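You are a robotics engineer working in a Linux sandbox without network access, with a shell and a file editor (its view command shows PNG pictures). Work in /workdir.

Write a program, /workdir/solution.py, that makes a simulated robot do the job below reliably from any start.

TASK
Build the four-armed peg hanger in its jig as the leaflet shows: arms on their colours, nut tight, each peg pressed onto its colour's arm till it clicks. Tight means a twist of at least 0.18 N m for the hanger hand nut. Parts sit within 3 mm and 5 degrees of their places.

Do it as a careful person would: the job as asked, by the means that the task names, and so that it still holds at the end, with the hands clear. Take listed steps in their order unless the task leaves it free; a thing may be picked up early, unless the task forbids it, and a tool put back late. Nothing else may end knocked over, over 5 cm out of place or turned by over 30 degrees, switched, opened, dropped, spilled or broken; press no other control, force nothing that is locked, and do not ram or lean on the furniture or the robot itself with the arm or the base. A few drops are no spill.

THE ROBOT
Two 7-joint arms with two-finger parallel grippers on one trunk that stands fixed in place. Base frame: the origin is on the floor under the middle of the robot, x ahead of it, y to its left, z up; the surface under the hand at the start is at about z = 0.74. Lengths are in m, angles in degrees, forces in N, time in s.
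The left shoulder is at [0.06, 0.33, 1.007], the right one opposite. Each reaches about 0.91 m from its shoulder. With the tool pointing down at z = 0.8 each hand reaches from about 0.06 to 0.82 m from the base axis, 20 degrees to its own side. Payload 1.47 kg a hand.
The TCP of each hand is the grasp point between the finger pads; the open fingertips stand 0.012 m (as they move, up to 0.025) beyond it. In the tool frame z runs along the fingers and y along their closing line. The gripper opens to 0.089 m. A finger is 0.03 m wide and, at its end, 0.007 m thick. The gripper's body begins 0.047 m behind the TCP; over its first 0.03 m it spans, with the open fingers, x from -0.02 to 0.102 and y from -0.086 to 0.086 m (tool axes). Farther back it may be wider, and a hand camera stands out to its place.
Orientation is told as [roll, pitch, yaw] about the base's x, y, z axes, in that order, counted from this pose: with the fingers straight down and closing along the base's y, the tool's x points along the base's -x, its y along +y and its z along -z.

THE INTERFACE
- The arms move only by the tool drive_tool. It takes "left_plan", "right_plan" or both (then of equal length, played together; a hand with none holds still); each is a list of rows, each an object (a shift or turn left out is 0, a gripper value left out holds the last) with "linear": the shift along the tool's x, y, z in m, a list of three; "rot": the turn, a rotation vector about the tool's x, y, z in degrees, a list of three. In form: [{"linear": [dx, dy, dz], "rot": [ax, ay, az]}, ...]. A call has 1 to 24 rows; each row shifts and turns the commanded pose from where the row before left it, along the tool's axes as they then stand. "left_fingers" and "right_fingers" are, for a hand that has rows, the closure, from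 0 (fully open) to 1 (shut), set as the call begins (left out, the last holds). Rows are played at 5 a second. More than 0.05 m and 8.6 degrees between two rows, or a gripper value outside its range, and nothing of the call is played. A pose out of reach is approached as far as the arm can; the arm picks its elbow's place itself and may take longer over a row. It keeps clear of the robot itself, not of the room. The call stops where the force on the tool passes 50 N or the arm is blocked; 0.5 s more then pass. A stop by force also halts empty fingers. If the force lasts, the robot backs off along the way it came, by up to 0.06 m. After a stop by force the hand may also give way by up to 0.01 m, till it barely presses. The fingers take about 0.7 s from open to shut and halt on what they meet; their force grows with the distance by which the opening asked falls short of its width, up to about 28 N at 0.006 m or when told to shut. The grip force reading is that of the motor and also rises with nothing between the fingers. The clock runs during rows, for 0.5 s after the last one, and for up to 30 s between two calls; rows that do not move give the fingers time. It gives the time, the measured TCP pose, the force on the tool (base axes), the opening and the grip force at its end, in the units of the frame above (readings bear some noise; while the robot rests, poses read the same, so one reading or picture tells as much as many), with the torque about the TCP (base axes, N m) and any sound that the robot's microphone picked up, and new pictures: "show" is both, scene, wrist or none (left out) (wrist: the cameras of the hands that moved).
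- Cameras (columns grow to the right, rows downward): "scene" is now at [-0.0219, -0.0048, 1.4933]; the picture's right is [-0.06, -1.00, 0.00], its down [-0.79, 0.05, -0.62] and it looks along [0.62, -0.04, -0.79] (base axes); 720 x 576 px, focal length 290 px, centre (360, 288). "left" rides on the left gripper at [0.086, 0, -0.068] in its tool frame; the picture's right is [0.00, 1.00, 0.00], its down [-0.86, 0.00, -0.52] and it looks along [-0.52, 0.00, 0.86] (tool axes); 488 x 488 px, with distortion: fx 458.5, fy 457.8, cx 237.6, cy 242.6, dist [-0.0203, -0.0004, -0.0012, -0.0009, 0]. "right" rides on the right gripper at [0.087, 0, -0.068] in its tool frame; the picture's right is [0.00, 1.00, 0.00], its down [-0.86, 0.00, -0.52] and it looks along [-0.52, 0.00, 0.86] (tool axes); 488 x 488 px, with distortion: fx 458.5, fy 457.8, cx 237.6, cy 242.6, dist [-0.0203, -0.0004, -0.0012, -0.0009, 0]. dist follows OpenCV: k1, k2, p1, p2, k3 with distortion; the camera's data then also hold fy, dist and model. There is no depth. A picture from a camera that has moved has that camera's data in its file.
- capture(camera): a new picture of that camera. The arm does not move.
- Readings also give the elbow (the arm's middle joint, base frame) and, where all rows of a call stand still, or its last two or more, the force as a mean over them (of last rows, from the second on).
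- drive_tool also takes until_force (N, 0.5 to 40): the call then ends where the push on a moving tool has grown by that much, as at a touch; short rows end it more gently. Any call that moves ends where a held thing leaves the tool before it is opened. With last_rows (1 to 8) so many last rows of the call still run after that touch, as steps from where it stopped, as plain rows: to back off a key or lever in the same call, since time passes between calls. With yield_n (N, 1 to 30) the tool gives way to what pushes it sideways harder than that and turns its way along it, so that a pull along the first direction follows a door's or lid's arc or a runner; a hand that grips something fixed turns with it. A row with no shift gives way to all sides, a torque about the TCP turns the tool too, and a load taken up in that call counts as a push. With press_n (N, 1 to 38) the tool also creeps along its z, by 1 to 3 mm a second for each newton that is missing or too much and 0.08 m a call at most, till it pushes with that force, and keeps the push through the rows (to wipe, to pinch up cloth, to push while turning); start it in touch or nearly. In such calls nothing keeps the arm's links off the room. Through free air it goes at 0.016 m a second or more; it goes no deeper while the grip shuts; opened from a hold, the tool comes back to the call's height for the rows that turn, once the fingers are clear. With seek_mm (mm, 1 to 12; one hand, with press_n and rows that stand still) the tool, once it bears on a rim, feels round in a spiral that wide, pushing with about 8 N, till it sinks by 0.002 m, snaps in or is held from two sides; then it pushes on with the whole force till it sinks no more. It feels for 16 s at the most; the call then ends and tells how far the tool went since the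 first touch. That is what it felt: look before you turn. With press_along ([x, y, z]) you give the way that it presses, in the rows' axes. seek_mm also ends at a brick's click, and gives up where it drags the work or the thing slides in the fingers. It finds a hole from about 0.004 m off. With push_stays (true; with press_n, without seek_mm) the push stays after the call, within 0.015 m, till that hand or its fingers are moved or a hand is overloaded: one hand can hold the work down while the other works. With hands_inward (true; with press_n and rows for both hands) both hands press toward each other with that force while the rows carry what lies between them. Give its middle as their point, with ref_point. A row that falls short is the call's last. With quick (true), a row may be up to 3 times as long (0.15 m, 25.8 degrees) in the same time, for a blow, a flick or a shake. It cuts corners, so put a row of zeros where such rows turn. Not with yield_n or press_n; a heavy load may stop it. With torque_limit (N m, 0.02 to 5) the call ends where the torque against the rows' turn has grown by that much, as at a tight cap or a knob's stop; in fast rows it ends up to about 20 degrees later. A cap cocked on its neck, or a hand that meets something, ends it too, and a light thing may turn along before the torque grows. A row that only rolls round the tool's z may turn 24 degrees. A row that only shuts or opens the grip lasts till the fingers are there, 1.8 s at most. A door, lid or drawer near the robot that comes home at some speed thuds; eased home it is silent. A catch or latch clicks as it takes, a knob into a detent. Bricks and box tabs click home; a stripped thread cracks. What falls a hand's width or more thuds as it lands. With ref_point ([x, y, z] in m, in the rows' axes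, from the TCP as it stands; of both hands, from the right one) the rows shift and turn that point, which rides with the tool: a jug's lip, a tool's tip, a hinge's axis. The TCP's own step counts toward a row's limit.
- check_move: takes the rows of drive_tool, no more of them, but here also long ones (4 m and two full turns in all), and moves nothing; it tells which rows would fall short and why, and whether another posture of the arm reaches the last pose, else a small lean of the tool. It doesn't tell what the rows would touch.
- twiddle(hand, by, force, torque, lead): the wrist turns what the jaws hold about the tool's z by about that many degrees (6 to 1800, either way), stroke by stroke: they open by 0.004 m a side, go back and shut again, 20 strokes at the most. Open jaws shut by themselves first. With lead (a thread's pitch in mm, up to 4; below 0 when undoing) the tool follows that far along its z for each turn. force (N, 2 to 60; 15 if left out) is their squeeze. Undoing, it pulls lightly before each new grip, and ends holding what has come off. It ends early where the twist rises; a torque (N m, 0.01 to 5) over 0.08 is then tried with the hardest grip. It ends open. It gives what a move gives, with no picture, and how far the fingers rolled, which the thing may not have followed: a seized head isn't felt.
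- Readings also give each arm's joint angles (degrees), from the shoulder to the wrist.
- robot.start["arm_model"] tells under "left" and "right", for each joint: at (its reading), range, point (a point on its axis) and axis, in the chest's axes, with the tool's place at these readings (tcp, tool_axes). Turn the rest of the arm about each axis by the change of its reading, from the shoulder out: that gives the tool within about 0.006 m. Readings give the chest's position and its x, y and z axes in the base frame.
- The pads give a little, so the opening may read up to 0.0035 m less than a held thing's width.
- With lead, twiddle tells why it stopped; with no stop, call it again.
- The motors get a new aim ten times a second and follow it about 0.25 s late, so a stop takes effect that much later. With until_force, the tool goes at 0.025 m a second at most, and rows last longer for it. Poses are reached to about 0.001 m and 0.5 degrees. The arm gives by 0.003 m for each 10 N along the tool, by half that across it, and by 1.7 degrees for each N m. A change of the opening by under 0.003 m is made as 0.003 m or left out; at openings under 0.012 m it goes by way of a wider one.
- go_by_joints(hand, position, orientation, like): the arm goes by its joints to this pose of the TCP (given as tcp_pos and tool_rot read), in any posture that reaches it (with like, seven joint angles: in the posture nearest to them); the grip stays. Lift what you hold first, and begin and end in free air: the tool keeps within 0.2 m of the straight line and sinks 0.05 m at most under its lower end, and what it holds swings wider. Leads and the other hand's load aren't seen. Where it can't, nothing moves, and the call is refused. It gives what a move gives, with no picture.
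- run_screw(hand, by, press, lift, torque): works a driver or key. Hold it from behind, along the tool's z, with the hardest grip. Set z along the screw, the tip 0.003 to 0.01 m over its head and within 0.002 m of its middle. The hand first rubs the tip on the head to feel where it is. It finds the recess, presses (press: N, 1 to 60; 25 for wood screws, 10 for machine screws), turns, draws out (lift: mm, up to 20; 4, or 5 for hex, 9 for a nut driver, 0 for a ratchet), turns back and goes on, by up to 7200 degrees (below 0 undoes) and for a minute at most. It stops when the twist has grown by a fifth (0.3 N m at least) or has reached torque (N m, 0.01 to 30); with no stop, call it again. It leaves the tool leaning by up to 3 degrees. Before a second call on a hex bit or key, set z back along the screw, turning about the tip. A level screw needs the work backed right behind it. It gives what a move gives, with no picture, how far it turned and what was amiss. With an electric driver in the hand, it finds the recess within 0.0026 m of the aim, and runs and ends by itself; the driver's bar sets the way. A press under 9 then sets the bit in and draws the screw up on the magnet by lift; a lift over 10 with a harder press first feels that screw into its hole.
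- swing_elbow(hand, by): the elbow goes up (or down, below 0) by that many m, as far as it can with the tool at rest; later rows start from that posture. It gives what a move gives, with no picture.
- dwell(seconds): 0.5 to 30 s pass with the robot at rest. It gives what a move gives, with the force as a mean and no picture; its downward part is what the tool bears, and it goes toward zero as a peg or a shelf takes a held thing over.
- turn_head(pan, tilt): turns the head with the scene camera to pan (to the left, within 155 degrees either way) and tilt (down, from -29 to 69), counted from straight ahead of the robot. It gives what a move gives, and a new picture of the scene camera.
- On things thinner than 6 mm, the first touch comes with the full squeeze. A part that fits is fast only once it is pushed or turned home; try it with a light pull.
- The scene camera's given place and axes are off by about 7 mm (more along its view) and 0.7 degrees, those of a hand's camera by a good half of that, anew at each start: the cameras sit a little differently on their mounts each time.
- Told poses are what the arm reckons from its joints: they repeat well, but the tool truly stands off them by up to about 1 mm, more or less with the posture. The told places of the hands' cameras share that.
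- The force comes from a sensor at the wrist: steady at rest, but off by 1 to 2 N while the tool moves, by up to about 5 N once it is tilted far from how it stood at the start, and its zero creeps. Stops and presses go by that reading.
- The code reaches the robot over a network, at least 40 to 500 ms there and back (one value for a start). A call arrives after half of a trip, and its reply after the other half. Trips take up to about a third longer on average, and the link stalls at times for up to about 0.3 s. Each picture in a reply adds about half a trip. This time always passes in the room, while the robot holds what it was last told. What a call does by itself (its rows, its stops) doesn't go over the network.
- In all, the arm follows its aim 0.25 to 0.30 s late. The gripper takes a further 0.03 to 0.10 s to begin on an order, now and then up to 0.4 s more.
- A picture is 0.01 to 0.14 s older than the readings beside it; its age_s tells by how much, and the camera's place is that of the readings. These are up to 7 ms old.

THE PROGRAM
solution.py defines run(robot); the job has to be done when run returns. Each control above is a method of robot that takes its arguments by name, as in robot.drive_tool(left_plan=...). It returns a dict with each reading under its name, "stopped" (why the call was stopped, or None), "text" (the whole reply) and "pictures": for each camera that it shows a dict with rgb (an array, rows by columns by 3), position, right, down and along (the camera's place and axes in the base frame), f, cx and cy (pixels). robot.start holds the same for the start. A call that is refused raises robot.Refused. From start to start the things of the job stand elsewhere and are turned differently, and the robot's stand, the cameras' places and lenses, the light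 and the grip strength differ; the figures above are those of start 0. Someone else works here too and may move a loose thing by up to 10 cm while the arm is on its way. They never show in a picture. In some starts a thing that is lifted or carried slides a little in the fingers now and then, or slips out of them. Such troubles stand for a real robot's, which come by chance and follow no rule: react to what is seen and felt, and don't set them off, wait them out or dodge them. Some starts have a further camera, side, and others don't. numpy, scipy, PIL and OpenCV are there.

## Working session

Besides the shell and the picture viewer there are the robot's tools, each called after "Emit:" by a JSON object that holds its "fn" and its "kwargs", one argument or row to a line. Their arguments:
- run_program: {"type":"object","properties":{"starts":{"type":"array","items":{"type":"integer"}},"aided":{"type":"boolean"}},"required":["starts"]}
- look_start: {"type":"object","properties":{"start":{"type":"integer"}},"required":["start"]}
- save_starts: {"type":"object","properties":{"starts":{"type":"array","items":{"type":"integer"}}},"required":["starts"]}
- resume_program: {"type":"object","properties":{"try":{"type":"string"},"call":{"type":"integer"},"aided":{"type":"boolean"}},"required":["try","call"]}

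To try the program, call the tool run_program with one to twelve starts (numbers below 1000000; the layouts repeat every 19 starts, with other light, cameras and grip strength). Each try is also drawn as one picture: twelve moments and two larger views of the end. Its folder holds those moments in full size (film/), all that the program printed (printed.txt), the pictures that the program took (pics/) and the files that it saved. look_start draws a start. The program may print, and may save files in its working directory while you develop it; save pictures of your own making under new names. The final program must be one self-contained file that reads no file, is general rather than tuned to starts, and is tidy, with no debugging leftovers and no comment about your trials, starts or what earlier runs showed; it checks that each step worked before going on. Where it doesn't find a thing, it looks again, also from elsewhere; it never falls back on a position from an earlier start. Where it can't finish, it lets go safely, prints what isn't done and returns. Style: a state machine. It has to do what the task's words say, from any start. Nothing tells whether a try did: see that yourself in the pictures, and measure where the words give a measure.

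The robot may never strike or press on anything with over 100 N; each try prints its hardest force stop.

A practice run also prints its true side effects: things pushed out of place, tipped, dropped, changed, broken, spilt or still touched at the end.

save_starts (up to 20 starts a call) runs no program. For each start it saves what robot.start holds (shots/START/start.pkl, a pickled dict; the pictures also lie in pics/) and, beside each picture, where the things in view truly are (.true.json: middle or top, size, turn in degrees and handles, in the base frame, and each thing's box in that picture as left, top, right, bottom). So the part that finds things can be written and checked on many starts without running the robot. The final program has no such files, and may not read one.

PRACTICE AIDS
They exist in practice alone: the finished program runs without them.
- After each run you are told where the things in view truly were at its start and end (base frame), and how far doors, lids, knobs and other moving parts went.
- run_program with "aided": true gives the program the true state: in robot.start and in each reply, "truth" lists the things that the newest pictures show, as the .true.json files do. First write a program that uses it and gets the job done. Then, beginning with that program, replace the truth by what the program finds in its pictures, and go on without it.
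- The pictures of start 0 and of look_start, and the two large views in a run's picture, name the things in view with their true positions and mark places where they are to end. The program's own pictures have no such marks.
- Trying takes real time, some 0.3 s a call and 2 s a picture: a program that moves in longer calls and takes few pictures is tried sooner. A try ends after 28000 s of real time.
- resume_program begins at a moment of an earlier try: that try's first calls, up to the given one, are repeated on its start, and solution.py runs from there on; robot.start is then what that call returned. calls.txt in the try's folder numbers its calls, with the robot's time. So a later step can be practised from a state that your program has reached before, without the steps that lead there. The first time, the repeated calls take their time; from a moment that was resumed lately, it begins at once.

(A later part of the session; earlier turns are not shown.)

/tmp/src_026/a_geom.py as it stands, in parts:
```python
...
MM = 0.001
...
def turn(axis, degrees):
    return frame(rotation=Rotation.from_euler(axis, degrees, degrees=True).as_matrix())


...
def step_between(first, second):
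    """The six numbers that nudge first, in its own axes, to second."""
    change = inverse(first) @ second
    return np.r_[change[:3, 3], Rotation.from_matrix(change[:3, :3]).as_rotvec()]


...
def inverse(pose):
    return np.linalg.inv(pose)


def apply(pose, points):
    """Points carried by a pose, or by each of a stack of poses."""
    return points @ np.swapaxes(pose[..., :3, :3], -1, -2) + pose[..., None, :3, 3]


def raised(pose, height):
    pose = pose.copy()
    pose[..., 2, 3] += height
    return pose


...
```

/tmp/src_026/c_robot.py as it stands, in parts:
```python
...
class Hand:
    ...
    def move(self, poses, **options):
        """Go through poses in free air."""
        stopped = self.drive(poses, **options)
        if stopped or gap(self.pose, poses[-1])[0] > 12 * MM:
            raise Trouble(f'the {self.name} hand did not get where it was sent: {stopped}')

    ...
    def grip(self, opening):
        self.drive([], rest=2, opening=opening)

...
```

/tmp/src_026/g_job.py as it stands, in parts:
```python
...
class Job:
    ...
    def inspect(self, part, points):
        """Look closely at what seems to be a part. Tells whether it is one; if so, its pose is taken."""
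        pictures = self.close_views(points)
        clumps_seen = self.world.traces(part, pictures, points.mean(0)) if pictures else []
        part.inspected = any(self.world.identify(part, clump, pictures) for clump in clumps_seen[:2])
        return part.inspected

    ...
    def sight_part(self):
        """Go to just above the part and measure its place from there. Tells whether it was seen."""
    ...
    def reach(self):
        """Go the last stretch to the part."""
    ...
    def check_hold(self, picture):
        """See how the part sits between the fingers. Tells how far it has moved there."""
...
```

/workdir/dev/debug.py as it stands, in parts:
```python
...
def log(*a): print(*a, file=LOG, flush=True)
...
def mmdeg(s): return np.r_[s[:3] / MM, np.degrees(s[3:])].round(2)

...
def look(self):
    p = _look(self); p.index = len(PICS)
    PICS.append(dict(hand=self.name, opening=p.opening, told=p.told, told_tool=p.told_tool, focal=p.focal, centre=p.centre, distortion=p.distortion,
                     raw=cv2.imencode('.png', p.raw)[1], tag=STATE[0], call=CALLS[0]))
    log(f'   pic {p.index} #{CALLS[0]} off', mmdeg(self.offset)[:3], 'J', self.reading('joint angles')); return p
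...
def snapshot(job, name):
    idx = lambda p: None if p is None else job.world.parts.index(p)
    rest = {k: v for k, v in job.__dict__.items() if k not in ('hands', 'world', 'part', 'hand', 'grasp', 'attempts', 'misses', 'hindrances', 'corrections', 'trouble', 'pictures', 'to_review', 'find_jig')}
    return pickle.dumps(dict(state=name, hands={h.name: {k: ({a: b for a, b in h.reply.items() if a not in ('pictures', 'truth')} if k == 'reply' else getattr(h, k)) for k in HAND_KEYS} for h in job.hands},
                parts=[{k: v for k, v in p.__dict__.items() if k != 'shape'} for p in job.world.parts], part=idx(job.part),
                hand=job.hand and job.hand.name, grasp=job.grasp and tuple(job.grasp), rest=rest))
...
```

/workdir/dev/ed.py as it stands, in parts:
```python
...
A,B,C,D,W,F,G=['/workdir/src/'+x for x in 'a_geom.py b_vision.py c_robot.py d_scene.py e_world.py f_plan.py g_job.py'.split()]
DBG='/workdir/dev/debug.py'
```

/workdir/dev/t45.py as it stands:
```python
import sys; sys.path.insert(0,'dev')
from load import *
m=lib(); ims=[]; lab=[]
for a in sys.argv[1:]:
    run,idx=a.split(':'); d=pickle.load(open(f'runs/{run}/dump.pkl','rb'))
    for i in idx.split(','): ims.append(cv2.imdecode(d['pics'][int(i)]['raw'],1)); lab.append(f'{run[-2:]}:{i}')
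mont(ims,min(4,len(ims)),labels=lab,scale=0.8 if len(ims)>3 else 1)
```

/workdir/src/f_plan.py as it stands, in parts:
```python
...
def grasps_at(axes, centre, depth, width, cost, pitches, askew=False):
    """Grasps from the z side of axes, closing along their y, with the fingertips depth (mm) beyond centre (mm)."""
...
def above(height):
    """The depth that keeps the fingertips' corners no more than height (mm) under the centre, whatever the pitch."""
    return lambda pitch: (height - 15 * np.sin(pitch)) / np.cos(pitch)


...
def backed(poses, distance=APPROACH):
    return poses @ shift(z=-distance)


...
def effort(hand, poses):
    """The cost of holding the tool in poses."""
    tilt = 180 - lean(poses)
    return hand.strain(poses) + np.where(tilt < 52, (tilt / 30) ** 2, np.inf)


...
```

View /workdir/pics/m.png

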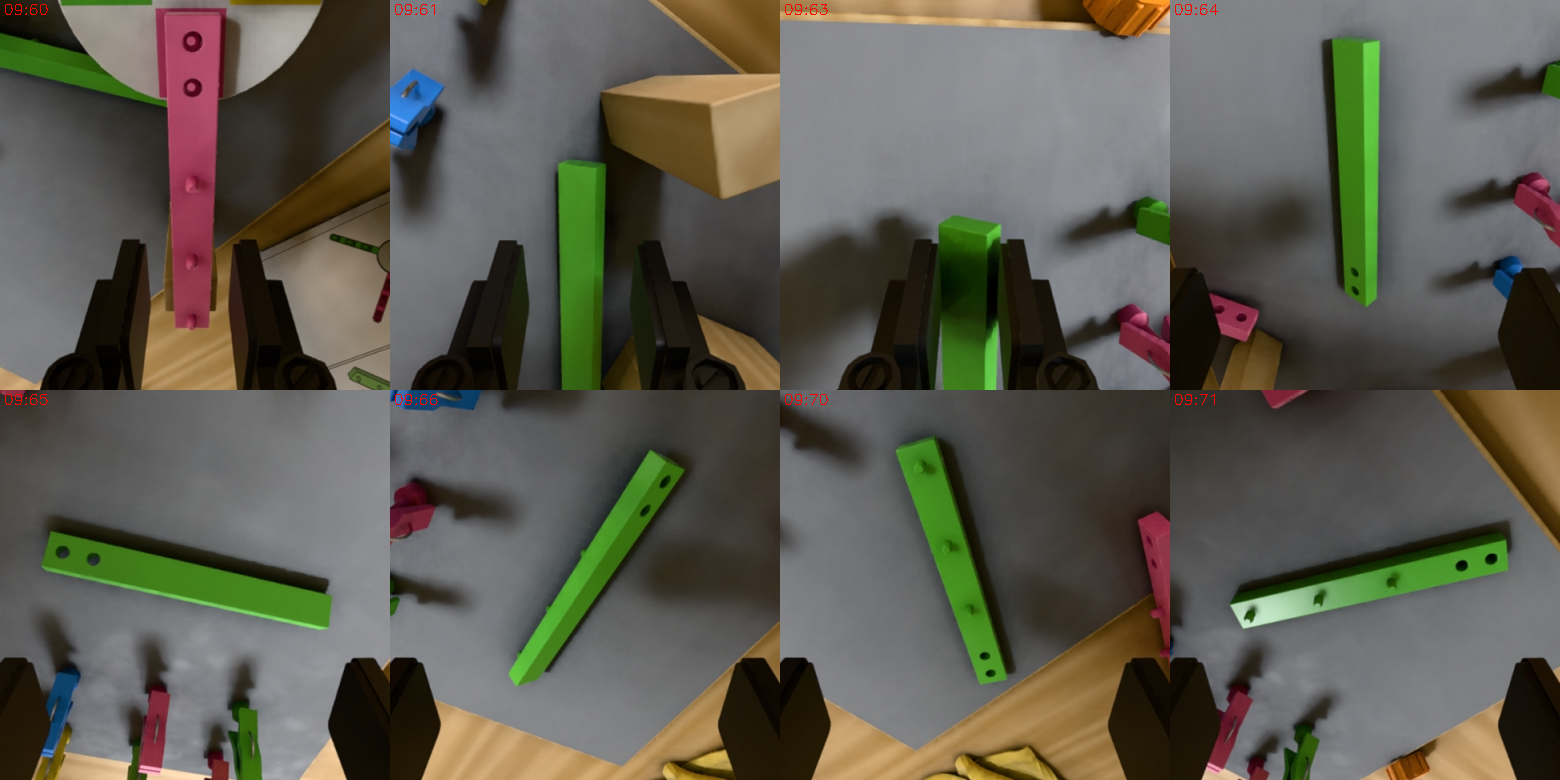

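```bash
cd /workdir; grep "TROUBLE\|DROP\|  way" runs/026_start95/log.txt | sed 's/  */ /g' | cut -c1-200; cat runs/026_start95/printed.txt | tail -20
```

```text
TROUBLE Lost it is not where it was
DROPS {2: 0.8119797605697168, 4: 0.5142802198715808, 6: 0.5274334374773832, 11: 0.5152636821429616}
FORCED DROP green arm [ -51.44 -85.17 18.94 0.25 0.08 -111.66]
 way [ 1. -26. 0.] tool [-63.38 19.02 -53.54 167.45 20.62 179.43] tilt 24 0.045
FORCED DROP white clamp plate [ 70.79 182.3 33.02 0.16 -0.02 -41.04]
FORCED DROP pink peg [ 33.25 48.16 49.06 -0.16 0.03 -22.73]
 way [-25. -20. 0.] tool [ 11.41 102.13 -58.07 -131. 0. 158.06] tilt 49 0.09
TROUBLE Trouble the left hand did not get where it was sent: None
TROUBLE Trouble the left hand did not get where it was sent: None
 way [-25. -20. 0.] tool [ 7.62 100.38 -58. -131. 0. 157.88] tilt 49 0.09
TROUBLE Lost no grasp reaches it
TROUBLE Lost no grasp reaches it
TROUBLE Lost no grasp reaches it
TROUBLE Lost no grasp reaches it
TROUBLE Lost it is not where it was
TROUBLE Lost no grasp reaches it
TROUBLE Lost it is not where it was
TROUBLE Lost no grasp reaches it
TROUBLE Lost no grasp reaches it
TROUBLE Lost no grasp reaches it
TROUBLE Lost no grasp reaches it
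TROUBLE Lost it is not where it was
TROUBLE Trouble it is not to be found
forced drop white clamp plate
white clamp plate: forced
forced drop pink peg
pink peg: forced
pink peg: the left hand did not get where it was sent: None
pink peg: the left hand did not get where it was sent: None
pink peg: no grasp reaches it
pink peg: no grasp reaches it
pink peg: no grasp reaches it
pink peg: no grasp reaches it
pink peg: it is not where it was
pink peg: no grasp reaches it
pink peg: it is not where it was
pink peg: no grasp reaches it
pink peg: no grasp reaches it
pink peg: no grasp reaches it
pink peg: no grasp reaches it
pink peg: it is not where it was
pink peg: it is not to be found
Not fitted: pink peg, yellow peg, yellow peg, yellow peg, blue peg, blue peg, blue peg, green peg, green peg, green peg
```

```bash
cd /workdir; n=$(grep -n "way \[-25" runs/026_start95/log.txt | head -1 | cut -d: -f1); sed -n "$((n-4)),$((n+75))p" runs/026_start95/log.txt | sed 's/  */ /g' | cut -c1-250
```

```text
 pic 108 #467 off [0.82 0.1 0.47] J [19.2, 52.3, 41.2, 66.5, -45.3, 93.2, -119.7]
 recognise pink peg pics [106, 107, 108] clump 1754 [-14. 62. -72.] sup 0.86 n 262 pose [ 10.89 50.21 -77.85 -90.98 -0.97 68.31]
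STATE next_step #467 pink peg
STATE plan #467 pink peg
 way [-25. -20. 0.] tool [ 11.41 102.13 -58.07 -131. 0. 158.06] tilt 49 0.09
 grasp left [ 48.77 -19.28 18.37 35.36 -88.99 -75.39] askew False w 0 0 cpu 2.7
STATE shove #467 pink peg
 #468 t951.2 r 13 [0.4604, -0.2297, 0.9695] F [0.4, 0.0, -0.6] T [-0.03, 0.05, 0.01] w 0.0889 0.0 
 #469 t954.7 r 13 [0.3702, -0.5016, 1.0791] F [-0.3, 0.5, -0.9] T [-0.08, -0.06, 0.0] w 0.0889 0.0 
 #470 t958.1 l 12 fingers=1.0 [0.4915, 0.2069, 0.9689] F [-0.5, -0.3, -0.1] T [0.04, -0.03, 0.01] w 0.0 22.8 
 #471 t961.4 l 12 fingers=1.0 [0.5983, 0.0859, 0.8399] F [-0.6, -0.2, -0.5] T [-0.02, -0.01, 0.04] w 0.0 23.3 
 pic 109 #472 off [-1.1 -0.53 0.44] J [0.8, 41.4, 9.9, 88.6, 44.0, 70.7, 144.1]
 measure pink peg pics [109] sup 0.95 n 78 pose [ 10.45 49.77 -77.53 -90.49 -0.72 68.21] step [-0.57 -0.33 0.24 0.49 0.1 0.25]
 #473 t963.5 l 3 [0.5792, 0.0376, 0.795] F [-0.8, 0.1, -0.3] T [-0.03, -0.03, 0.07] w 0.0 23.1 
 #474 t965.6 l 6 l_force=5 [0.5726, 0.0221, 0.7805] F [-0.6, -0.1, -0.2] T [0.0, -0.03, 0.05] w 0.0 22.3 
 #475 t969.5 l 17 l_force=4 [0.5504, 0.0004, 0.7852] [-50.4, 0.6, -22.6] F [-3.4, -3.5, 7.9] T [-0.15, -0.04, -0.02] w 0.0 23.0 stopped in row 15 (left hand): TOUCH
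 #476 t971.1 l 3 [0.5792, 0.07, 0.8397] F [-0.6, 0.1, -0.4] T [-0.05, -0.01, 0.05] w 0.0 22.8 
STATE examine #476 pink peg
 #477 t974.8 l 13 [0.5134, -0.0117, 0.8691] [1.1, -13.9, -59.9] F [0.8, 7.2, 25.1] T [-0.19, -0.12, 0.01] w 0.0 22.6 
TROUBLE Trouble the left hand did not get where it was sent: None
STATE recover #477 pink peg
 #478 t977.0 l 2 fingers=0.9 [0.5138, -0.011, 0.8697] F [-0.7, 1.8, 1.5] T [0.11, -0.03, 0.0] w 0.0101 0.0 
 #479 t978.8 l 4 [0.5014, -0.0078, 0.8777] F [-0.1, -0.7, -1.4] T [0.08, -0.01, -0.01] w 0.0101 0.0 
STATE next_step #479 pink peg
STATE examine #479 pink peg
 #480 t980.6 l 4 [0.5065, -0.0125, 0.8764] [-0.2, -13.6, -60.5] F [-17.4, 14.9, 39.2] T [-0.4, 0.38, -0.23] w 0.0108 2.1 
TROUBLE Trouble the left hand did not get where it was sent: None
STATE recover #480 pink peg
 #481 t982.4 l 4 [0.5021, -0.0071, 0.8792] F [-0.4, -0.7, -0.8] T [0.11, -0.03, -0.02] w 0.0101 0.0 
STATE take_stock #481 pink peg
 #482 t985.2 l 9 [0.4407, 0.1553, 0.9801] F [-0.4, -0.7, -0.9] T [0.1, -0.04, 0.0] w 0.0101 0.1 
 #483 t988.0 l 9 [0.3705, 0.3407, 1.0789] F [-0.3, -0.6, -0.7] T [0.1, -0.01, -0.03] w 0.0101 0.1 
 #484 t991.7 r 14 [0.578, 0.0293, 1.0559] F [0.0, 0.5, -0.8] T [-0.07, -0.02, -0.01] w 0.0889 0.0 
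 pic 110 #485 off [ 1.13 -0.42 0.57] J [4.1, 30.6, 48.7, 73.3, -32.2, 78.2, -38.4]
 #486 t996.0 r 14 [0.5745, -0.1006, 1.0596] F [0.2, 0.2, -1.1] T [-0.03, 0.01, 0.0] w 0.0889 0.0 
 #487 t999.8 r 14 [0.5708, -0.2289, 1.0629] F [-0.1, 0.5, -0.7] T [-0.08, -0.01, 0.0] w 0.0889 0.0 
 pic 111 #488 off [ 0.4 -0.28 0.08] J [-4.9, 8.4, 17.6, 91.4, -2.5, 80.4, 132.8]
 #489 t1002.5 r 6 [0.5209, -0.4183, 1.0635] F [0.5, 0.5, -0.9] T [-0.07, 0.07, 0.0] w 0.0889 0.0 
 pic 112 #490 off [ 0.21 -0.38 -0.32] J [-16.3, -2.2, 5.3, 103.6, 0.4, 78.3, 139.0]
 #491 t1007.4 r 16 [0.5831, -0.3148, 1.0634] F [0.5, 0.9, -1.0] T [-0.13, 0.08, -0.01] w 0.0889 0.0 
 #492 t1011.6 r 16 [0.6432, -0.2111, 1.0638] F [0.3, 0.5, -0.8] T [-0.08, 0.04, 0.0] w 0.0889 0.0 
 pic 113 #493 off [ 0.51 0.04 -0.13] J [-9.8, 28.6, 32.4, 66.6, -14.9, 88.8, -70.4]
 #494 t1014.9 r 6 [0.4438, -0.252, 1.0626] F [0.0, 0.3, -1.1] T [-0.04, 0.0, 0.0] w 0.0889 0.1 
 pic 114 #495 off [ 0.54 0.08 -0.16] J [-24.7, -20.1, 30.4, 118.4, 10.1, 79.4, -87.6]
 #496 t1020.1 r 16 [0.3825, -0.355, 1.0623] F [0.5, 0.3, -0.9] T [-0.04, 0.08, 0.01] w 0.0889 0.1 
 #497 t1024.3 r 16 [0.3208, -0.4588, 1.0634] F [0.2, 0.5, -1.1] T [-0.06, 0.02, 0.0] w 0.0889 0.1 
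 #498 t1026.2 r swing_elbow by=0.06 [0.3211, -0.4589, 1.0633] F [-0.1, 0.2, -1.0] T [-0.04, -0.01, 0.01] w 0.0889 0.1 
 pic 115 #499 off [0.66 0.1 0.05] J [-46.3, -38.5, 14.0, 133.4, 8.8, 84.2, 113.7]
 #500 t1029.9 r 11 [0.3463, -0.481, 1.0723] F [0.2, 0.5, -1.1] T [-0.07, 0.02, 0.0] w 0.0889 0.1 
 #501 t1032.9 r 10 [0.3695, -0.5011, 1.0806] F [0.3, 0.3, -1.2] T [-0.05, 0.04, 0.0] w 0.0889 0.1 
 #502 t1036.2 l 11 [0.6992, 0.0979, 1.0484] F [-0.4, -0.7, -0.7] T [0.1, -0.03, 0.0] w 0.0101 0.1 
 #503 t1038.2 l 2 fingers=0.0 [0.6994, 0.0984, 1.0494] F [-0.5, -0.8, -0.8] T [0.12, -0.05, 0.0] w 0.0886 0.1 
 pic 116 #504 off [-0.71 0.19 -0.15] J [23.7, 36.2, -9.9, 56.3, 11.7, 77.6, 59.7]
 #505 t1042.5 l 14 [0.5847, 0.0641, 1.0391] F [-0.5, -0.5, -0.9] T [0.05, -0.05, 0.01] w 0.0886 0.0 
 #506 t1046.2 l 14 [0.4687, 0.0294, 1.0296] F [-0.7, -0.8, -0.8] T [0.07, -0.08, 0.03] w 0.0886 0.0 
 pic 117 #507 off [-0.51 -0.32 0.05] J [20.7, -7.1, 9.2, 120.7, 23.4, 51.1, -147.6]
 #508 t1048.6 l 4 [0.5009, 0.1513, 1.0557] F [0.0, -0.9, -1.0] T [0.15, 0.03, -0.03] w 0.0886 0.0 
 pic 118 #509 off [-1. -0.22 -0.39] J [15.7, -0.8, 6.3, 103.3, 0.1, 77.4, -143.0]
 #510 t1052.6 l 12 [0.5489, 0.2148, 1.0556] F [0.2, -0.9, -0.7] T [0.15, 0.07, -0.03] w 0.0886 0.0 
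 #511 t1055.9 l 12 [0.5971, 0.2772, 1.0548] F [-0.1, -0.7, -0.8] T [0.11, 0.02, -0.02] w 0.0886 0.0 
 #512 t1059.1 l 11 [0.6402, 0.3351, 1.0553] F [0.0, -0.8, -0.5] T [0.12, 0.03, -0.02] w 0.0886 0.1 
 pic 119 #513 off [-1.19 -0.04 0.28] J [11.4, 21.8, -15.9, 74.8, 5.9, 84.0, 86.1]
 #514 t1062.1 l 6 [0.4397, 0.3755, 1.0552] F [-0.1, -1.1, -0.5] T [0.18, 0.01, -0.02] w 0.0886 0.1 
 pic 120 #515 off [-0.61 0.1 -0.16] J [15.5, -20.0, -18.8, 121.4, -6.5, 77.7, 89.2]
 #516 t1066.2 l 12 [0.3916, 0.3128, 1.0551] F [0.1, -0.6, -0.6] T [0.11, 0.06, -0.01] w 0.0886 0.2 
 #517 t1069.6 l 12 [0.3445, 0.248, 1.0553] F [0.0, -0.9, -0.5] T [0.15, 0.04, -0.03] w 0.0886 0.0 ELBOW [-0.0098, 0.4801, 1.2549]
 #518 t1072.8 l 11 [0.3005, 0.1905, 1.055] F [-0.2, -0.6, -0.7] T [0.11, 0.01, -0.03] w 0.0886 0.1 ELBOW [0.0581, 0.531, 1.2261]
 #519 t1074.5 l swing_elbow by=0.04 [0.3006, 0.1908, 1.0549] F [-0.2, -0.9, -0.8] T [0.16, 0.01, -0.03] w 0.0886 0.0 
 pic 121 #520 off [-0.55 -0.32 -0.03] J [50.1, -41.3, -13.8, 136.4, -9.3, 84.2, -124.1]
 recognise pink peg pics [117, 110, 116, 111] clump 563 [-17. 58. -72.] sup 0.96 n 121 pose [ 7.1 48.01 -78.78 88.39 0.89 -113.46]
STATE next_step #520 pink peg
STATE examine #520 pink peg
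 #521 t1079.9 l 9 [0.4753, -0.0405, 0.8812] F [0.0, -1.0, -1.0] T [0.17, 0.01, 0.0] w 0.0886 0.0 
 pic 122 #522 off [-0.61 0.71 -0.01] J [54.4, 17.9, -10.2, 111.1, -10.1, 45.7, -113.6]
 #523 t1084.1 l 13 [0.5312, -0.015, 0.8962] F [0.1, -0.5, -1.0] T [0.08, 0.04, -0.01] w 0.0886 0.0 
 #524 t1087.5 l 12 [0.5815, 0.0066, 0.8888] F [-0.3, -0.6, -0.9] T [0.08, -0.02, -0.01] w 0.0886 0.0 
 pic 123 #525 off [-0.53 -0.01 0.46] J [52.0, 31.0, -29.0, 93.3, 30.2, 57.3, 10.8]
 #526 t1091.9 l 14 [0.5293, 0.0173, 0.8925] F [0.0, -0.8, -0.6] T [0.13, 0.04, -0.02] w 0.0886 0.1 
 pic 124 #527 off [-0.78 0.36 0.12] J [77.7, 33.0, -53.6, 99.4, 29.3, 63.0, 119.8]
 recognise pink peg pics [122, 123, 124] clump 1592 [-17. 60. -72.] sup 0.90 n 202 pose [ 6.79 48.39 -78.08 90.41 1.15 -112.35]
```

```bash
cd /workdir; for s in 97 100 105 107; do echo == $s; grep "TROUBLE\|DROP \|  way\|  grasp\|recognise" runs/026_start$s/log.txt | sed 's/  */ /g' | cut -c1-130 | awk '/FORCED DROP.*peg/{p=1} p' | grep -v "grasp .* 5[56]\.[0-9]* .*w 0.012 " | head -32; done
```

```text
== 97
FORCED DROP yellow peg [ 30.62 122.53 17.08 -0.15 -0.25 38.7 ]
 recognise yellow peg pics [102, 103, 104] clump 1271 [ -6. 108. -72.] sup 0.97 n 270 pose [ 21.16 114.01 -70.78 178.02 -85.26 -16
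 grasp left [ -5.21 0. 54.9 180. 22. 180. ] askew False w 0.012 0.026 cpu 0.1
 grasp left [ -4.77 0.07 54.33 179.98 22.1 -180. ] askew False w 0.012 0.026 cpu 0.2
 grasp left [ -4.84 0.03 54.2 179.98 22.04 180. ] askew False w 0.012 0.026 cpu 0.3
 way [-6. 25. 0.] tool [ -4.33 95.26 -43.3 144. 0. 12.89] tilt 36 0.045
 grasp left [ 29.84 -12.07 26.85 -25.52 85.18 -169.32] askew False w 0 0 cpu 2.1
 recognise yellow peg pics [109, 110, 111] clump 1030 [-11. 127. -76.] sup 0.93 n 300 pose [ 15.29 136.37 -78.6 -90.3 -0.52 110.72
 grasp left [ -0. -21.15 14. -90. 90. 0. ] askew False w 0.026 0.04 cpu 0.6
 grasp left [ -0.05 -21.13 13.59 52.4 89.47 142.45] askew False w 0.026 0.04 cpu 0.2
 grasp left [ -0.05 -21.13 13.59 52.4 89.47 142.45] askew False w 0.026 0.04 cpu 0.0
 recognise yellow peg pics [115, 116, 117] clump 1217 [ 91. 301. -75.] sup 0.89 n 330 pose [103.79 324.63 -78.62 -90.04 0.04 150.7
 grasp left [ -0. -24.43 56.3 -180. 44. -90. ] askew False w 0.014 0.028 cpu 1.0
TROUBLE Lost the fingers did not close on it
== 100
FORCED DROP blue peg [-48.85 -57.53 35.43 0.19 -0.1 -23.39]
 recognise blue peg pics [109, 110, 111] clump 1552 [ -9. -72. -69.] sup 0.94 n 304 pose [-27.06 -50.28 -70.25 166.06 -85.49 -35.8
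FORCED DROP blue peg [-54.9 183.95 -9.59 -0.27 -0.05 -13.96]
 recognise blue peg pics [117, 118, 119] clump 1381 [-71. 154. -74.] sup 0.82 n 279 pose [-57.17 174.54 -78.73 -90.26 -1.25 146.21
 grasp left [ -0. -24.04 13.6 -0. 76. 90. ] askew False w 0.026 0.04 cpu 0.6
 grasp left [ 0.25 -24.27 13.41 0.24 76.2 90.26] askew False w 0.026 0.04 cpu 0.2
 grasp left [ 0.25 -24.27 13.41 0.24 76.2 90.26] askew False w 0.026 0.04 cpu 0.0
 recognise blue peg pics [126, 127, 128] clump 1324 [ 91. 332. -75.] sup 0.78 n 258 pose [ 89.61 359.29 -78.48 90.21 0.76 3.66]
 grasp left [ 0. 25.07 52.03 180. 50. 90. ] askew False w 0.014 0.028 cpu 0.8
TROUBLE Dropped it left the fingers
 grasp left [ 0. 25.07 52.03 180. 50. 90. ] askew False w 0.014 0.028 cpu 0.8
TROUBLE Lost it is not where it was
 recognise blue peg pics [137, 134, 132, 131] clump 541 [ -9. -69. -71.] sup 0.94 n 149 pose [-27.15 -50.09 -69.96 149.08 -84.71 -
 recognise blue peg pics [139, 140, 141] clump 414 [ 91. 343. -76.] sup 0.92 n 109 pose [ 83.85 369.57 -78.61 -90.15 3.03 -163.85]
 recognise blue peg pics [143, 144, 145] clump 1314 [ 91. 344. -76.] sup 0.78 n 260 pose [ 83.66 369.75 -78.73 -90.06 0.96 -163.93
 grasp left [ -0. -24.43 56.3 -180. 44. -90. ] askew False w 0.014 0.028 cpu 0.8
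TROUBLE Lost the fingers did not close on it
== 105
FORCED DROP pink peg [ -78.07 -252.95 -13.1 0.17 -0.35 31.11]
 recognise pink peg pics [101, 102, 103] clump 1228 [ -78. -252. -59.] sup 0.92 n 208 pose [ -78.25 -253.23 -84.78 -0.09 -0.18 -14
TROUBLE Trouble it does not click
TROUBLE Trouble it does not click
TROUBLE Trouble it does not click
 grasp left [ -5.21 0. 54.9 180. 22. 180. ] askew False w 0.012 0.026 cpu 0.1
 grasp left [ -3.68 -0.06 58.16 179.98 19. -179.94] askew False w 0.012 0.026 cpu 0.3
TROUBLE Trouble it does not click
 grasp left [ -3.68 -0.05 58.13 179.95 19.01 -179.93] askew False w 0.012 0.026 cpu 0.2
TROUBLE Trouble it does not click
 grasp left [ -3.67 -0.06 58.12 179.94 19.01 -179.9 ] askew False w 0.012 0.026 cpu 0.1
FORCED DROP blue peg [-64.98 -54.42 35.48 0.01 -0.17 77.39]
 recognise blue peg pics [136, 137, 138] clump 1189 [-66. -55. 38.] sup 0.92 n 205 pose [ -65.89 -54.48 9.95 -0.14 0.02 -106.29]
TROUBLE Dropped it left the fingers
 recognise blue peg pics [147, 148, 149] clump 1453 [-112. 206. -70.] sup 0.94 n 268 pose [-84.83 199.69 -70.82 174.15 85.38 -19.6
TROUBLE Dropped it left the fingers
 recognise blue peg pics [155, 156, 157] clump 1195 [-162. 255. -86.] sup 0.90 n 291 pose [-160.18 282.62 -85.5 94.64 -37.09 -6.32
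 grasp left [-25.03 0. -13. 0. 50. 0. ] askew False w 0.012 0.026 cpu 0.5
TROUBLE Lost the fingers did not close on it
== 107
FORCED DROP pink peg [ 71.76 -92.61 24.19 -0.16 -0.11 -37.56]
 recognise pink peg pics [99, 100, 101] clump 1352 [ 65. -113. -62.] sup 0.93 n 281 pose [ 45.71 -121.09 -80.5 -9.75 47.02 8.61]
 way [ -6. -46. 0.] tool [ 56.99 -86.68 -26.54 -131. 0. -37.93] tilt 49 0.09
 grasp right [-28.36 23.61 53.49 -87.4 -21.9 -59.64] askew False w 0 0 cpu 4.5
 recognise pink peg pics [106, 107, 108] clump 1466 [ 77. -140. -72.] sup 0.90 n 280 pose [ 49.48 -137.57 -78.47 90.22 0.24 83.06]
 way [-3. 0. 0.] tool [ 121.95 -155.14 -55.7 -144. 0. -6.72] tilt 36 0.045
 grasp right [ -8.77 23.02 73.98 81.45 -89.69 44.79] askew False w 0 0 cpu 1.4
 recognise pink peg pics [110, 111, 112] clump 1362 [ 74. -142. -75.] sup 0.93 n 313 pose [ 47.17 -137.1 -78.44 90.05 0.25 80.72]
 way [ -4. -26. 0.] tool [ 81.29 -137.54 -47.97 -147.82 -17.09 -14.02] tilt 36 0.045
 grasp right [ 4.93 30.52 33.72 16.46 -72.24 105.26] askew False w 0 0 cpu 1.6
 recognise pink peg pics [114, 115, 116] clump 1255 [ 72. -170. -76.] sup 0.91 n 296 pose [ 44.53 -170.46 -78.9 90.27 0.47 91.02]
 grasp right [ 0. 21.15 14. 90. -90. 0. ] askew False w 0.026 0.04 cpu 0.7
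 grasp right [ 0.16 21.36 13.5 -41.77 -89.65 131.78] askew False w 0.026 0.04 cpu 0.2
 grasp right [ 0.16 21.36 13.5 -41.77 -89.65 131.78] askew False w 0.026 0.04 cpu 0.0
 recognise pink peg pics [120, 121, 122] clump 1232 [ 92. -208. -76.] sup 0.88 n 306 pose [ 104.96 -185.32 -79.16 -89.96 -0.11 149
 grasp right [ -0. -25.07 52.03 -180. 50. -90. ] askew False w 0.014 0.028 cpu 0.7
TROUBLE Dropped it left the fingers
 grasp right [ -0. -25.07 52.03 -180. 50. -90. ] askew False w 0.014 0.028 cpu 0.6
TROUBLE Lost it is not where it was
 recognise pink peg pics [125, 126, 127] clump 1274 [ 102. -201. -76.] sup 0.89 n 305 pose [ 117.09 -178.82 -78.97 -89.75 -0.12 14
 grasp right [ -0. -25.07 52.03 -180. 50. -90. ] askew False w 0.014 0.028 cpu 0.9
TROUBLE Lost the fingers did not close on it
```

```bash
cd /workdir; for s in 97 100 107; do echo == $s; grep -A16 "grasp.* 2[45]\.[0-9]* .*w 0.014" runs/026_start$s/log.txt | sed 's/  */ /g' | cut -c1-230 | grep -v "^Traceback\|File\|STATE" | head -34; done
```

```text
== 97
== 100
 grasp left [ 0. 25.07 52.03 180. 50. 90. ] askew False w 0.014 0.028 cpu 0.8
 #643 t1204.5 l 17 fingers=0.69 [0.6012, 0.2687, 0.8679] F [-1.1, 0.9, 0.4] T [-0.14, -0.15, -0.04] w 0.0275 0.0 
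 #644 t1208.8 l 17 fingers=0.69 [0.6075, 0.2472, 0.8191] F [-2.3, 0.4, 0.3] T [-0.08, -0.23, -0.2] w 0.0275 0.0 
 pic 129 #645 off [-0.61 0.47 0.39] J [35.0, 41.0, -16.6, 90.0, -26.6, 71.0, 127.1]
 measure blue peg pics [129] sup 0.83 n 137 pose [ 89.49 359.43 -78.09 88.99 -0.21 3.65] step [-0.12 0.39 -0.15 -1.23 -0.01 0.97]
 #646 t1210.7 l 2 [0.6057, 0.2626, 0.8031] F [-2.0, 0.5, 0.4] T [-0.09, -0.21, -0.18] w 0.0275 0.1 
 #647 t1212.8 l 6 l_force=5 [0.6053, 0.2769, 0.7856] F [-2.1, 0.7, 0.6] T [-0.12, -0.21, -0.18] w 0.0275 0.1 
 #648 t1214.1 l 2 [0.6052, 0.2769, 0.7858] F [-2.1, 0.5, 0.2] T [-0.07, -0.22, -0.18] w 0.0275 0.1 
 #649 t1215.9 l 2 fingers=1.0 [0.6055, 0.275, 0.7895] [0.6, 39.0, -86.2] F [-2.7, 0.4, 1.4] T [-0.1, -0.22, -0.17] w 0.0 23.0 stopped in row 2 (left hand): the held thing left the tool; the commanded pose is now the measured one
TROUBLE Dropped it left the fingers
 #650 t1217.5 l 2 fingers=0.9 [0.6057, 0.275, 0.7895] F [-2.4, 0.2, 1.6] T [-0.14, -0.23, -0.19] w 0.01 0.0 
 #651 t1219.0 l 3 [0.6063, 0.2559, 0.8124] F [-2.0, 0.5, 0.6] T [-0.11, -0.21, -0.17] w 0.01 0.1 
 grasp left [ 0. 25.07 52.03 180. 50. 90. ] askew False w 0.014 0.028 cpu 0.8
 #652 t1221.2 l 2 [0.6065, 0.2482, 0.8209] F [-2.2, 0.3, 0.3] T [-0.07, -0.24, -0.2] w 0.01 0.0 
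 #653 t1222.7 l 2 fingers=0.69 [0.6065, 0.2482, 0.821] F [-2.3, 0.5, 0.5] T [-0.11, -0.25, -0.21] w 0.0281 0.0 
 pic 130 #654 off [-0.48 0.21 0.27] J [35.2, 39.3, -17.0, 92.4, -26.6, 68.7, 127.9]
 measure blue peg pics [130] sup 0.07 n 11 pose [ 89.52 359.47 -78.08 88.98 -0.07 3.54] step [ 0.03 0.01 -0.03 -0.01 -0.11 -0.14]
TROUBLE Lost it is not where it was
 #655 t1224.8 l 3 [0.6078, 0.2293, 0.844] F [-2.0, 0.4, 0.3] T [-0.08, -0.21, -0.18] w 0.0281 0.1 
 #656 t1228.9 l 15 [0.3709, 0.3898, 1.0785] F [0.1, 0.3, 0.1] T [-0.06, 0.05, 0.0] w 0.0281 0.1 
 #657 t1232.6 r 13 [0.646, -0.0106, 1.0847] F [-0.3, 0.7, 0.2] T [-0.07, -0.02, -0.01] w 0.0887 0.0 
 pic 131 #658 off [ 0.39 -0.39 -0.46] J [28.3, 33.2, -1.8, 55.0, 4.9, 80.6, -18.4]
 #659 t1236.3 r 11 [0.5643, -0.0988, 1.0683] F [0.0, 0.7, 0.0] T [-0.07, 0.03, -0.01] w 0.0887 0.1 
 #660 t1239.2 r 10 [0.4902, -0.1782, 1.0536] F [-0.1, 0.4, -0.2] T [-0.03, 0.0, 0.0] w 0.0887 0.0 
 pic 132 #661 off [ 0.52 -0.18 0.25] J [37.2, -12.7, -13.0, 118.6, -11.4, 64.6, 133.4]
 #662 t1242.0 r 6 [0.4889, -0.3974, 1.061] F [0.0, 0.7, 0.0] T [-0.07, 0.01, 0.01] w 0.0887 0.0 
== 107
```

```bash
cd /workdir; for s in 97 107; do echo == $s; grep -A10 "grasp.*2[45]\.[0-9]* .*w 0.014" runs/026_start$s/log.txt | sed 's/  */ /g' | cut -c1-230 | grep -v "^Traceback\|File\|STATE" | head -44; done; python dev/t45.py 026_start100:129,130 026_start107:123,124 2>&1 | tail -2
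```

```text
== 97
 grasp left [ -0. -24.43 56.3 -180. 44. -90. ] askew False w 0.014 0.028 cpu 1.0
 #546 t1003.0 l 15 fingers=0.69 [0.5314, 0.2396, 0.8684] F [-0.1, 0.0, 0.4] T [-0.02, -0.01, -0.01] w 0.0275 0.0 
 #547 t1006.9 l 15 fingers=0.69 [0.5211, 0.217, 0.8156] F [0.1, -0.3, 0.5] T [0.0, 0.03, 0.02] w 0.0275 0.0 
 pic 118 #548 off [ 0.66 -0.15 0.23] J [14.3, 20.7, 17.9, 125.4, -65.2, 60.7, 139.4]
 measure yellow peg pics [118] sup 0.89 n 140 pose [103.84 324.99 -78.24 -89.73 -0.18 150.73] step [ 0.13 -0.38 -0.34 0.31 0. -0.22]
 #549 t1008.6 l 2 [0.5297, 0.2318, 0.8002] F [0.4, 0.0, 0.5] T [-0.04, 0.06, 0.02] w 0.0275 0.1 
 #550 t1010.6 l 6 l_force=5 [0.5369, 0.2454, 0.785] F [0.2, -0.4, 0.6] T [0.0, 0.04, 0.04] w 0.0275 0.0 
 #551 t1012.0 l 2 fingers=1.0 [0.5368, 0.2454, 0.7851] F [0.2, 0.0, 0.5] T [-0.03, 0.04, 0.02] w 0.0176 28.2 
 #552 t1013.9 l 2 fingers=0.69 [0.5368, 0.2454, 0.7851] F [0.2, -0.3, 0.4] T [0.01, 0.03, 0.03] w 0.0285 0.1 
TROUBLE Lost the fingers did not close on it
== 107
 grasp right [ -0. -25.07 52.03 -180. 50. -90. ] askew False w 0.014 0.028 cpu 0.7
 #507 t960.9 r 13 fingers=0.69 [0.4755, -0.2857, 0.8188] F [1.1, 0.5, 0.4] T [-0.07, 0.15, 0.06] w 0.0275 0.0 
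 pic 123 #508 off [-1.08 -0.63 -0.32] J [-11.8, 3.1, 6.0, 146.7, 74.1, 37.1, -130.1]
 measure pink peg pics [123] sup 0.83 n 134 pose [ 104.42 -186.1 -78.93 -89.64 -0.18 150.09] step [ 0.07 -0.23 0.94 0.32 -0.09 -0.07]
 #509 t962.7 r 2 [0.4829, -0.2728, 0.8028] F [0.8, 0.6, 0.4] T [-0.09, 0.11, 0.03] w 0.0275 0.1 
 #510 t963.9 r 2 [0.4827, -0.2726, 0.8026] F [0.9, 0.5, 0.3] T [-0.06, 0.13, 0.05] w 0.0275 0.0 
 #511 t966.0 r 6 l_force=5 [0.4906, -0.2601, 0.7854] F [1.0, 0.7, 0.4] T [-0.1, 0.14, 0.06] w 0.0275 0.1 
 #512 t967.3 r 2 [0.4904, -0.2604, 0.7853] F [1.0, 0.3, 0.2] T [-0.04, 0.13, 0.08] w 0.0275 0.0 
 #513 t969.1 r 2 fingers=1.0 [0.4903, -0.2637, 0.789] F [1.1, 0.2, 1.4] T [-0.05, 0.17, 0.08] w 0.0 22.7 stopped in row 2 (right hand): the held thing left the tool; the commanded pose is now the measured one
TROUBLE Dropped it left the fingers
--
 grasp right [ -0. -25.07 52.03 -180. 50. -90. ] askew False w 0.014 0.028 cpu 0.6
 #516 t974.2 r 2 [0.4758, -0.2854, 0.8193] F [1.3, 0.6, 0.3] T [-0.07, 0.18, 0.08] w 0.0101 0.0 
 #517 t975.7 r 2 fingers=0.69 [0.4757, -0.2853, 0.8191] F [1.2, 0.5, 0.2] T [-0.06, 0.16, 0.08] w 0.0279 0.0 
 pic 124 #518 off [-0.85 -0.27 -0.2 ] J [-11.6, 3.0, 5.9, 146.7, 73.9, 37.1, -130.0]
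 measure pink peg pics [124] sup 0.09 n 14 pose [ 104.3 -185.89 -78.89 -89.55 -0.15 150.41] step [ 0.21 -0.05 -0.12 0.09 -0.33 0.03]
TROUBLE Lost it is not where it was
 #519 t977.8 r 4 [0.4662, -0.3024, 0.8433] F [1.0, 0.6, 0.1] T [-0.06, 0.13, 0.05] w 0.0279 0.1 
--
 grasp right [ -0. -25.07 52.03 -180. 50. -90. ] askew False w 0.014 0.028 cpu 0.9
 #528 t1000.7 r 14 fingers=0.69 [0.4893, -0.2626, 0.8681] F [0.9, 0.4, 0.2] T [-0.05, 0.15, 0.03] w 0.0275 0.0 
 #529 t1004.4 r 14 fingers=0.69 [0.4824, -0.2752, 0.8194] F [1.1, 0.1, 0.1] T [0.0, 0.15, 0.09] w 0.0275 0.0 
 pic 128 #530 off [-0.75 -0.29 -0.17] J [8.8, 3.0, -11.5, 146.8, 79.8, 34.5, -129.1]
 measure pink peg pics [128] sup 0.79 n 126 pose [ 116.8 -179.32 -78.72 -89.27 -0.07 146.29] step [-0.03 -0.24 0.58 0.48 -0.24 0.05]
 #531 t1006.1 r 2 [0.4914, -0.2639, 0.8021] F [1.1, 0.2, 0.2] T [-0.03, 0.14, 0.07] w 0.0275 0.1 
 #532 t1008.2 r 6 l_force=5 [0.4989, -0.2522, 0.7855] F [1.1, 0.2, 0.3] T [-0.05, 0.16, 0.08] w 0.0275 0.1 
 #533 t1009.5 r 2 fingers=1.0 [0.4995, -0.2541, 0.7897] F [0.3, 0.1, 1.9] T [-0.07, 0.19, 0.08] w 0.0 22.2 stopped in row 2 (right hand): the force on the tool passed its limit at 50 N (the readings are from after the stop); the c
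 #534 t1011.2 r 2 fingers=0.69 [0.4997, -0.2541, 0.7896] F [1.1, 0.5, 0.6] T [-0.09, 0.18, 0.06] w 0.0279 0.1 
TROUBLE Lost the fingers did not close on it
```

View /workdir/pics/m.png

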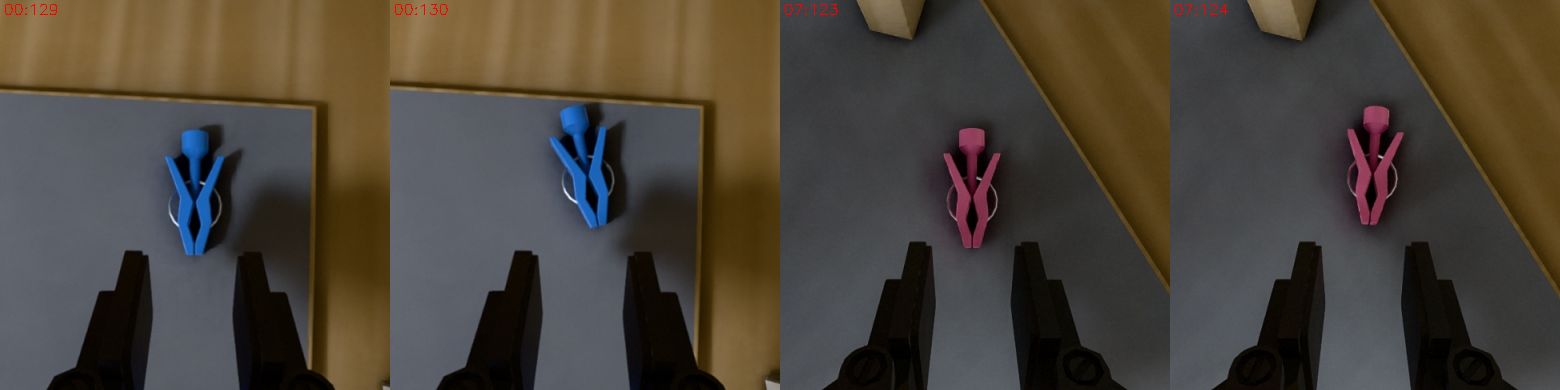

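```bash
cd /workdir; python - <<'E'
import re
p='dev/debug.py'; s=open(p).read()
s=s.replace("parts=[{k: v for k, v in p.__dict__.items() if k != 'shape'} for p in job.world.parts]","parts=[{k: v for k, v in p.__dict__.items() if k not in ('shape', 'failed_grasps')} for p in job.world.parts]")
open(p,'w').write(s)
E
grep "STATE" runs/026_start97/log.txt | tail -8; cat dev/build.sh; cat dev/ed.py
cat > dev/exp_peg.py <<'E'

def lying_grasp(part, hand, apex, pitch, deep, width):
    p = np.radians(pitch); height = apex - 15 * np.cos(p) + above(deep)(p) * np.sin(p)
    gs = [g for side in (1, -1) for g in grasps_at(turn('z', 90) @ turn('y', -90 * side), (0, 0, height), above(deep), width, 6, [side * pitch])]
    costs = [effort(hand, part.pose @ g.pose) for g in gs]; log('costs', np.round(costs, 1))
    return gs[int(np.argmin(costs))]._replace(opening=40 * MM)

TESTS = [(17, 45, 4.7, 26), (22, 45, 4.7, 26), (27, 45, 4.7, 24), (31, 45, 4.7, 24), (35, 45, 4.7, 24), (47, 45, 5.7, 14)]
def experiment(job):
    part = job.part; hand = job.hands[1]; job.hand = hand
    for test in TESTS:
        log('TEST', test)
        try:
            if not part.inspected and not job.inspect(part, apply(part.pose, part.shape.cloud)): log('not seen'); break
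            job.grasp = lying_grasp(part, hand, *test)
            log('seen', job.sight_part()); job.reach(); hand.look()
            part.inspected = False
            hand.grip(0); log('RESULT opening', hand.opening); hand.look()
            down = hand.aimed
            hand.move([raised(down, 25 * MM)], rest=1)
            g = job.grasp; log('RESULT moved', job.check_hold(hand.look()), mmdeg(step_between(inverse(g.pose), inverse(job.grasp.pose))), hand.opening)
            hand.move([raised(down, 1 * MM)], rest=1, row_shift=10 * MM)
        except Trouble as t: log('RESULT trouble', t)
        hand.grip(40 * MM); hand.move([backed(hand.aimed)], rest=1)
E
```

```text
STATE plan #519 yellow peg
STATE pick #519 yellow peg
STATE deliver #528 yellow peg
STATE set_down #528 yellow peg
STATE examine #538 yellow peg
STATE plan #545 yellow peg
STATE pick #545 yellow peg
    STATE[0] = name; SNAPS[CALLS[0], name] = snapshot(self, name); t0 = time.process_time()
#!/bin/bash
# build.sh [resume-tuple] [extra file]
cd /workdir; cat src/*.py dev/debug.py > solution.py; echo "RESUME = ${1:-None}" >> solution.py
[ -n "$2" ] && cat $2 >> solution.py
python3 -c "import ast;ast.parse(open('solution.py').read())"; cd /tmp && python3 -c "
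import sys,time; t=time.time(); exec(open('/workdir/solution.py').read()); print('ok',round(time.time()-t,1),{k.name:len(v) for k,v in GRASPS.items()})"
def sub(path, old, new, n=1):
    s=open(path).read(); assert s.count(old)>=1, (path, old[:70]); open(path,'w').write(s.replace(old,new) if n==0 else s.replace(old,new,n))
A,B,C,D,W,F,G=['/workdir/src/'+x for x in 'a_geom.py b_vision.py c_robot.py d_scene.py e_world.py f_plan.py g_job.py'.split()]
DBG='/workdir/dev/debug.py'
```

```bash
cd /workdir; dev/build.sh '("/workdir/runs/026_start97/dump.pkl", 545, "plan")' dev/exp_peg.py
```

```text
ok 1.8 {'arm': 6060, 'clamp plate': 96, 'nut': 816, 'peg': 146}
```

Emit:
{"fn": "resume_program", "kwargs": {
  "try": "026_start97",
  "call": 545
}}

```text
start 97: the program ran to its end; ended at 1184 s after 126 calls; force stops 0; side effects: none; picture: runs/027_start97/film.png
truly, at the start (base frame, m): pink hanger arm middle [0.521, -0.265, 0.762], turned 0.0 degrees; yellow hanger arm middle [0.521, 0.15, 0.762], turned 0.0 degrees; blue hanger arm middle [0.521, 0.205, 0.762], turned 0.0 degrees; green hanger arm middle [0.482, -0.138, 0.762], turned -160.0 degrees; hanger clamp plate middle [0.46, 0.357, 0.759], turned 21.0 degrees; hanger hand nut middle [0.445, -0.407, 0.762], turned 73.0 degrees; pink hanger peg middle [0.399, -0.273, 0.782], turned 0.0 degrees; pink hanger peg middle [0.399, 0.155, 0.782], turned 0.0 degrees; pink hanger peg middle [0.341, -0.331, 0.782], turned 0.0 degrees; yellow hanger peg middle [0.341, 0.213, 0.782], turned 0.0 degrees; yellow hanger peg middle [0.341, -0.215, 0.782], turned 0.0 degrees; yellow hanger peg middle [0.399, 0.271, 0.782], turned 0.0 degrees; blue hanger peg middle [0.399, 0.213, 0.782], turned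 0.0 degrees; blue hanger peg middle [0.341, 0.271, 0.782], turned 0.0 degrees; blue hanger peg middle [0.399, -0.215, 0.782], turned 0.0 degrees; green hanger peg middle [0.341, -0.273, 0.782], turned 0.0 degrees
truly, at the end (base frame, m): pink hanger arm middle [0.523, -0.093, 0.847], turned -45.0 degrees; yellow hanger arm middle [0.523, 0.034, 0.847], turned 46.0 degrees; blue hanger arm middle [0.4, 0.035, 0.847], turned 134.0 degrees; green hanger arm middle [0.398, -0.091, 0.847], turned -136.0 degrees; hanger clamp plate middle [0.461, -0.029, 0.856], turned -81.0 degrees; hanger hand nut middle [0.461, -0.029, 0.871], turned 109.0 degrees; pink hanger peg middle [0.541, -0.111, 0.877], turned -46.0 degrees; pink hanger peg middle [0.513, -0.082, 0.877], turned -45.0 degrees; pink hanger peg middle [0.569, -0.139, 0.877], turned -45.0 degrees; yellow hanger peg middle [0.552, 0.271, 0.76], turned 151.0 degrees; yellow hanger peg middle [0.513, 0.023, 0.877], turned 46.0 degrees; blue hanger peg middle [0.399, 0.213, 0.782], turned 0.0 degrees; blue hanger peg middle [0.341, 0.271, 0.782], turned 0.0 degrees; blue hanger peg middle [0.399, -0.215, 0.782], turned 0.0 degrees; green hanger peg middle [0.341, -0.273, 0.782], turned 0.0 degrees; green hanger peg middle [0.341, 0.155, 0.782], turned 0.0 degrees
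```

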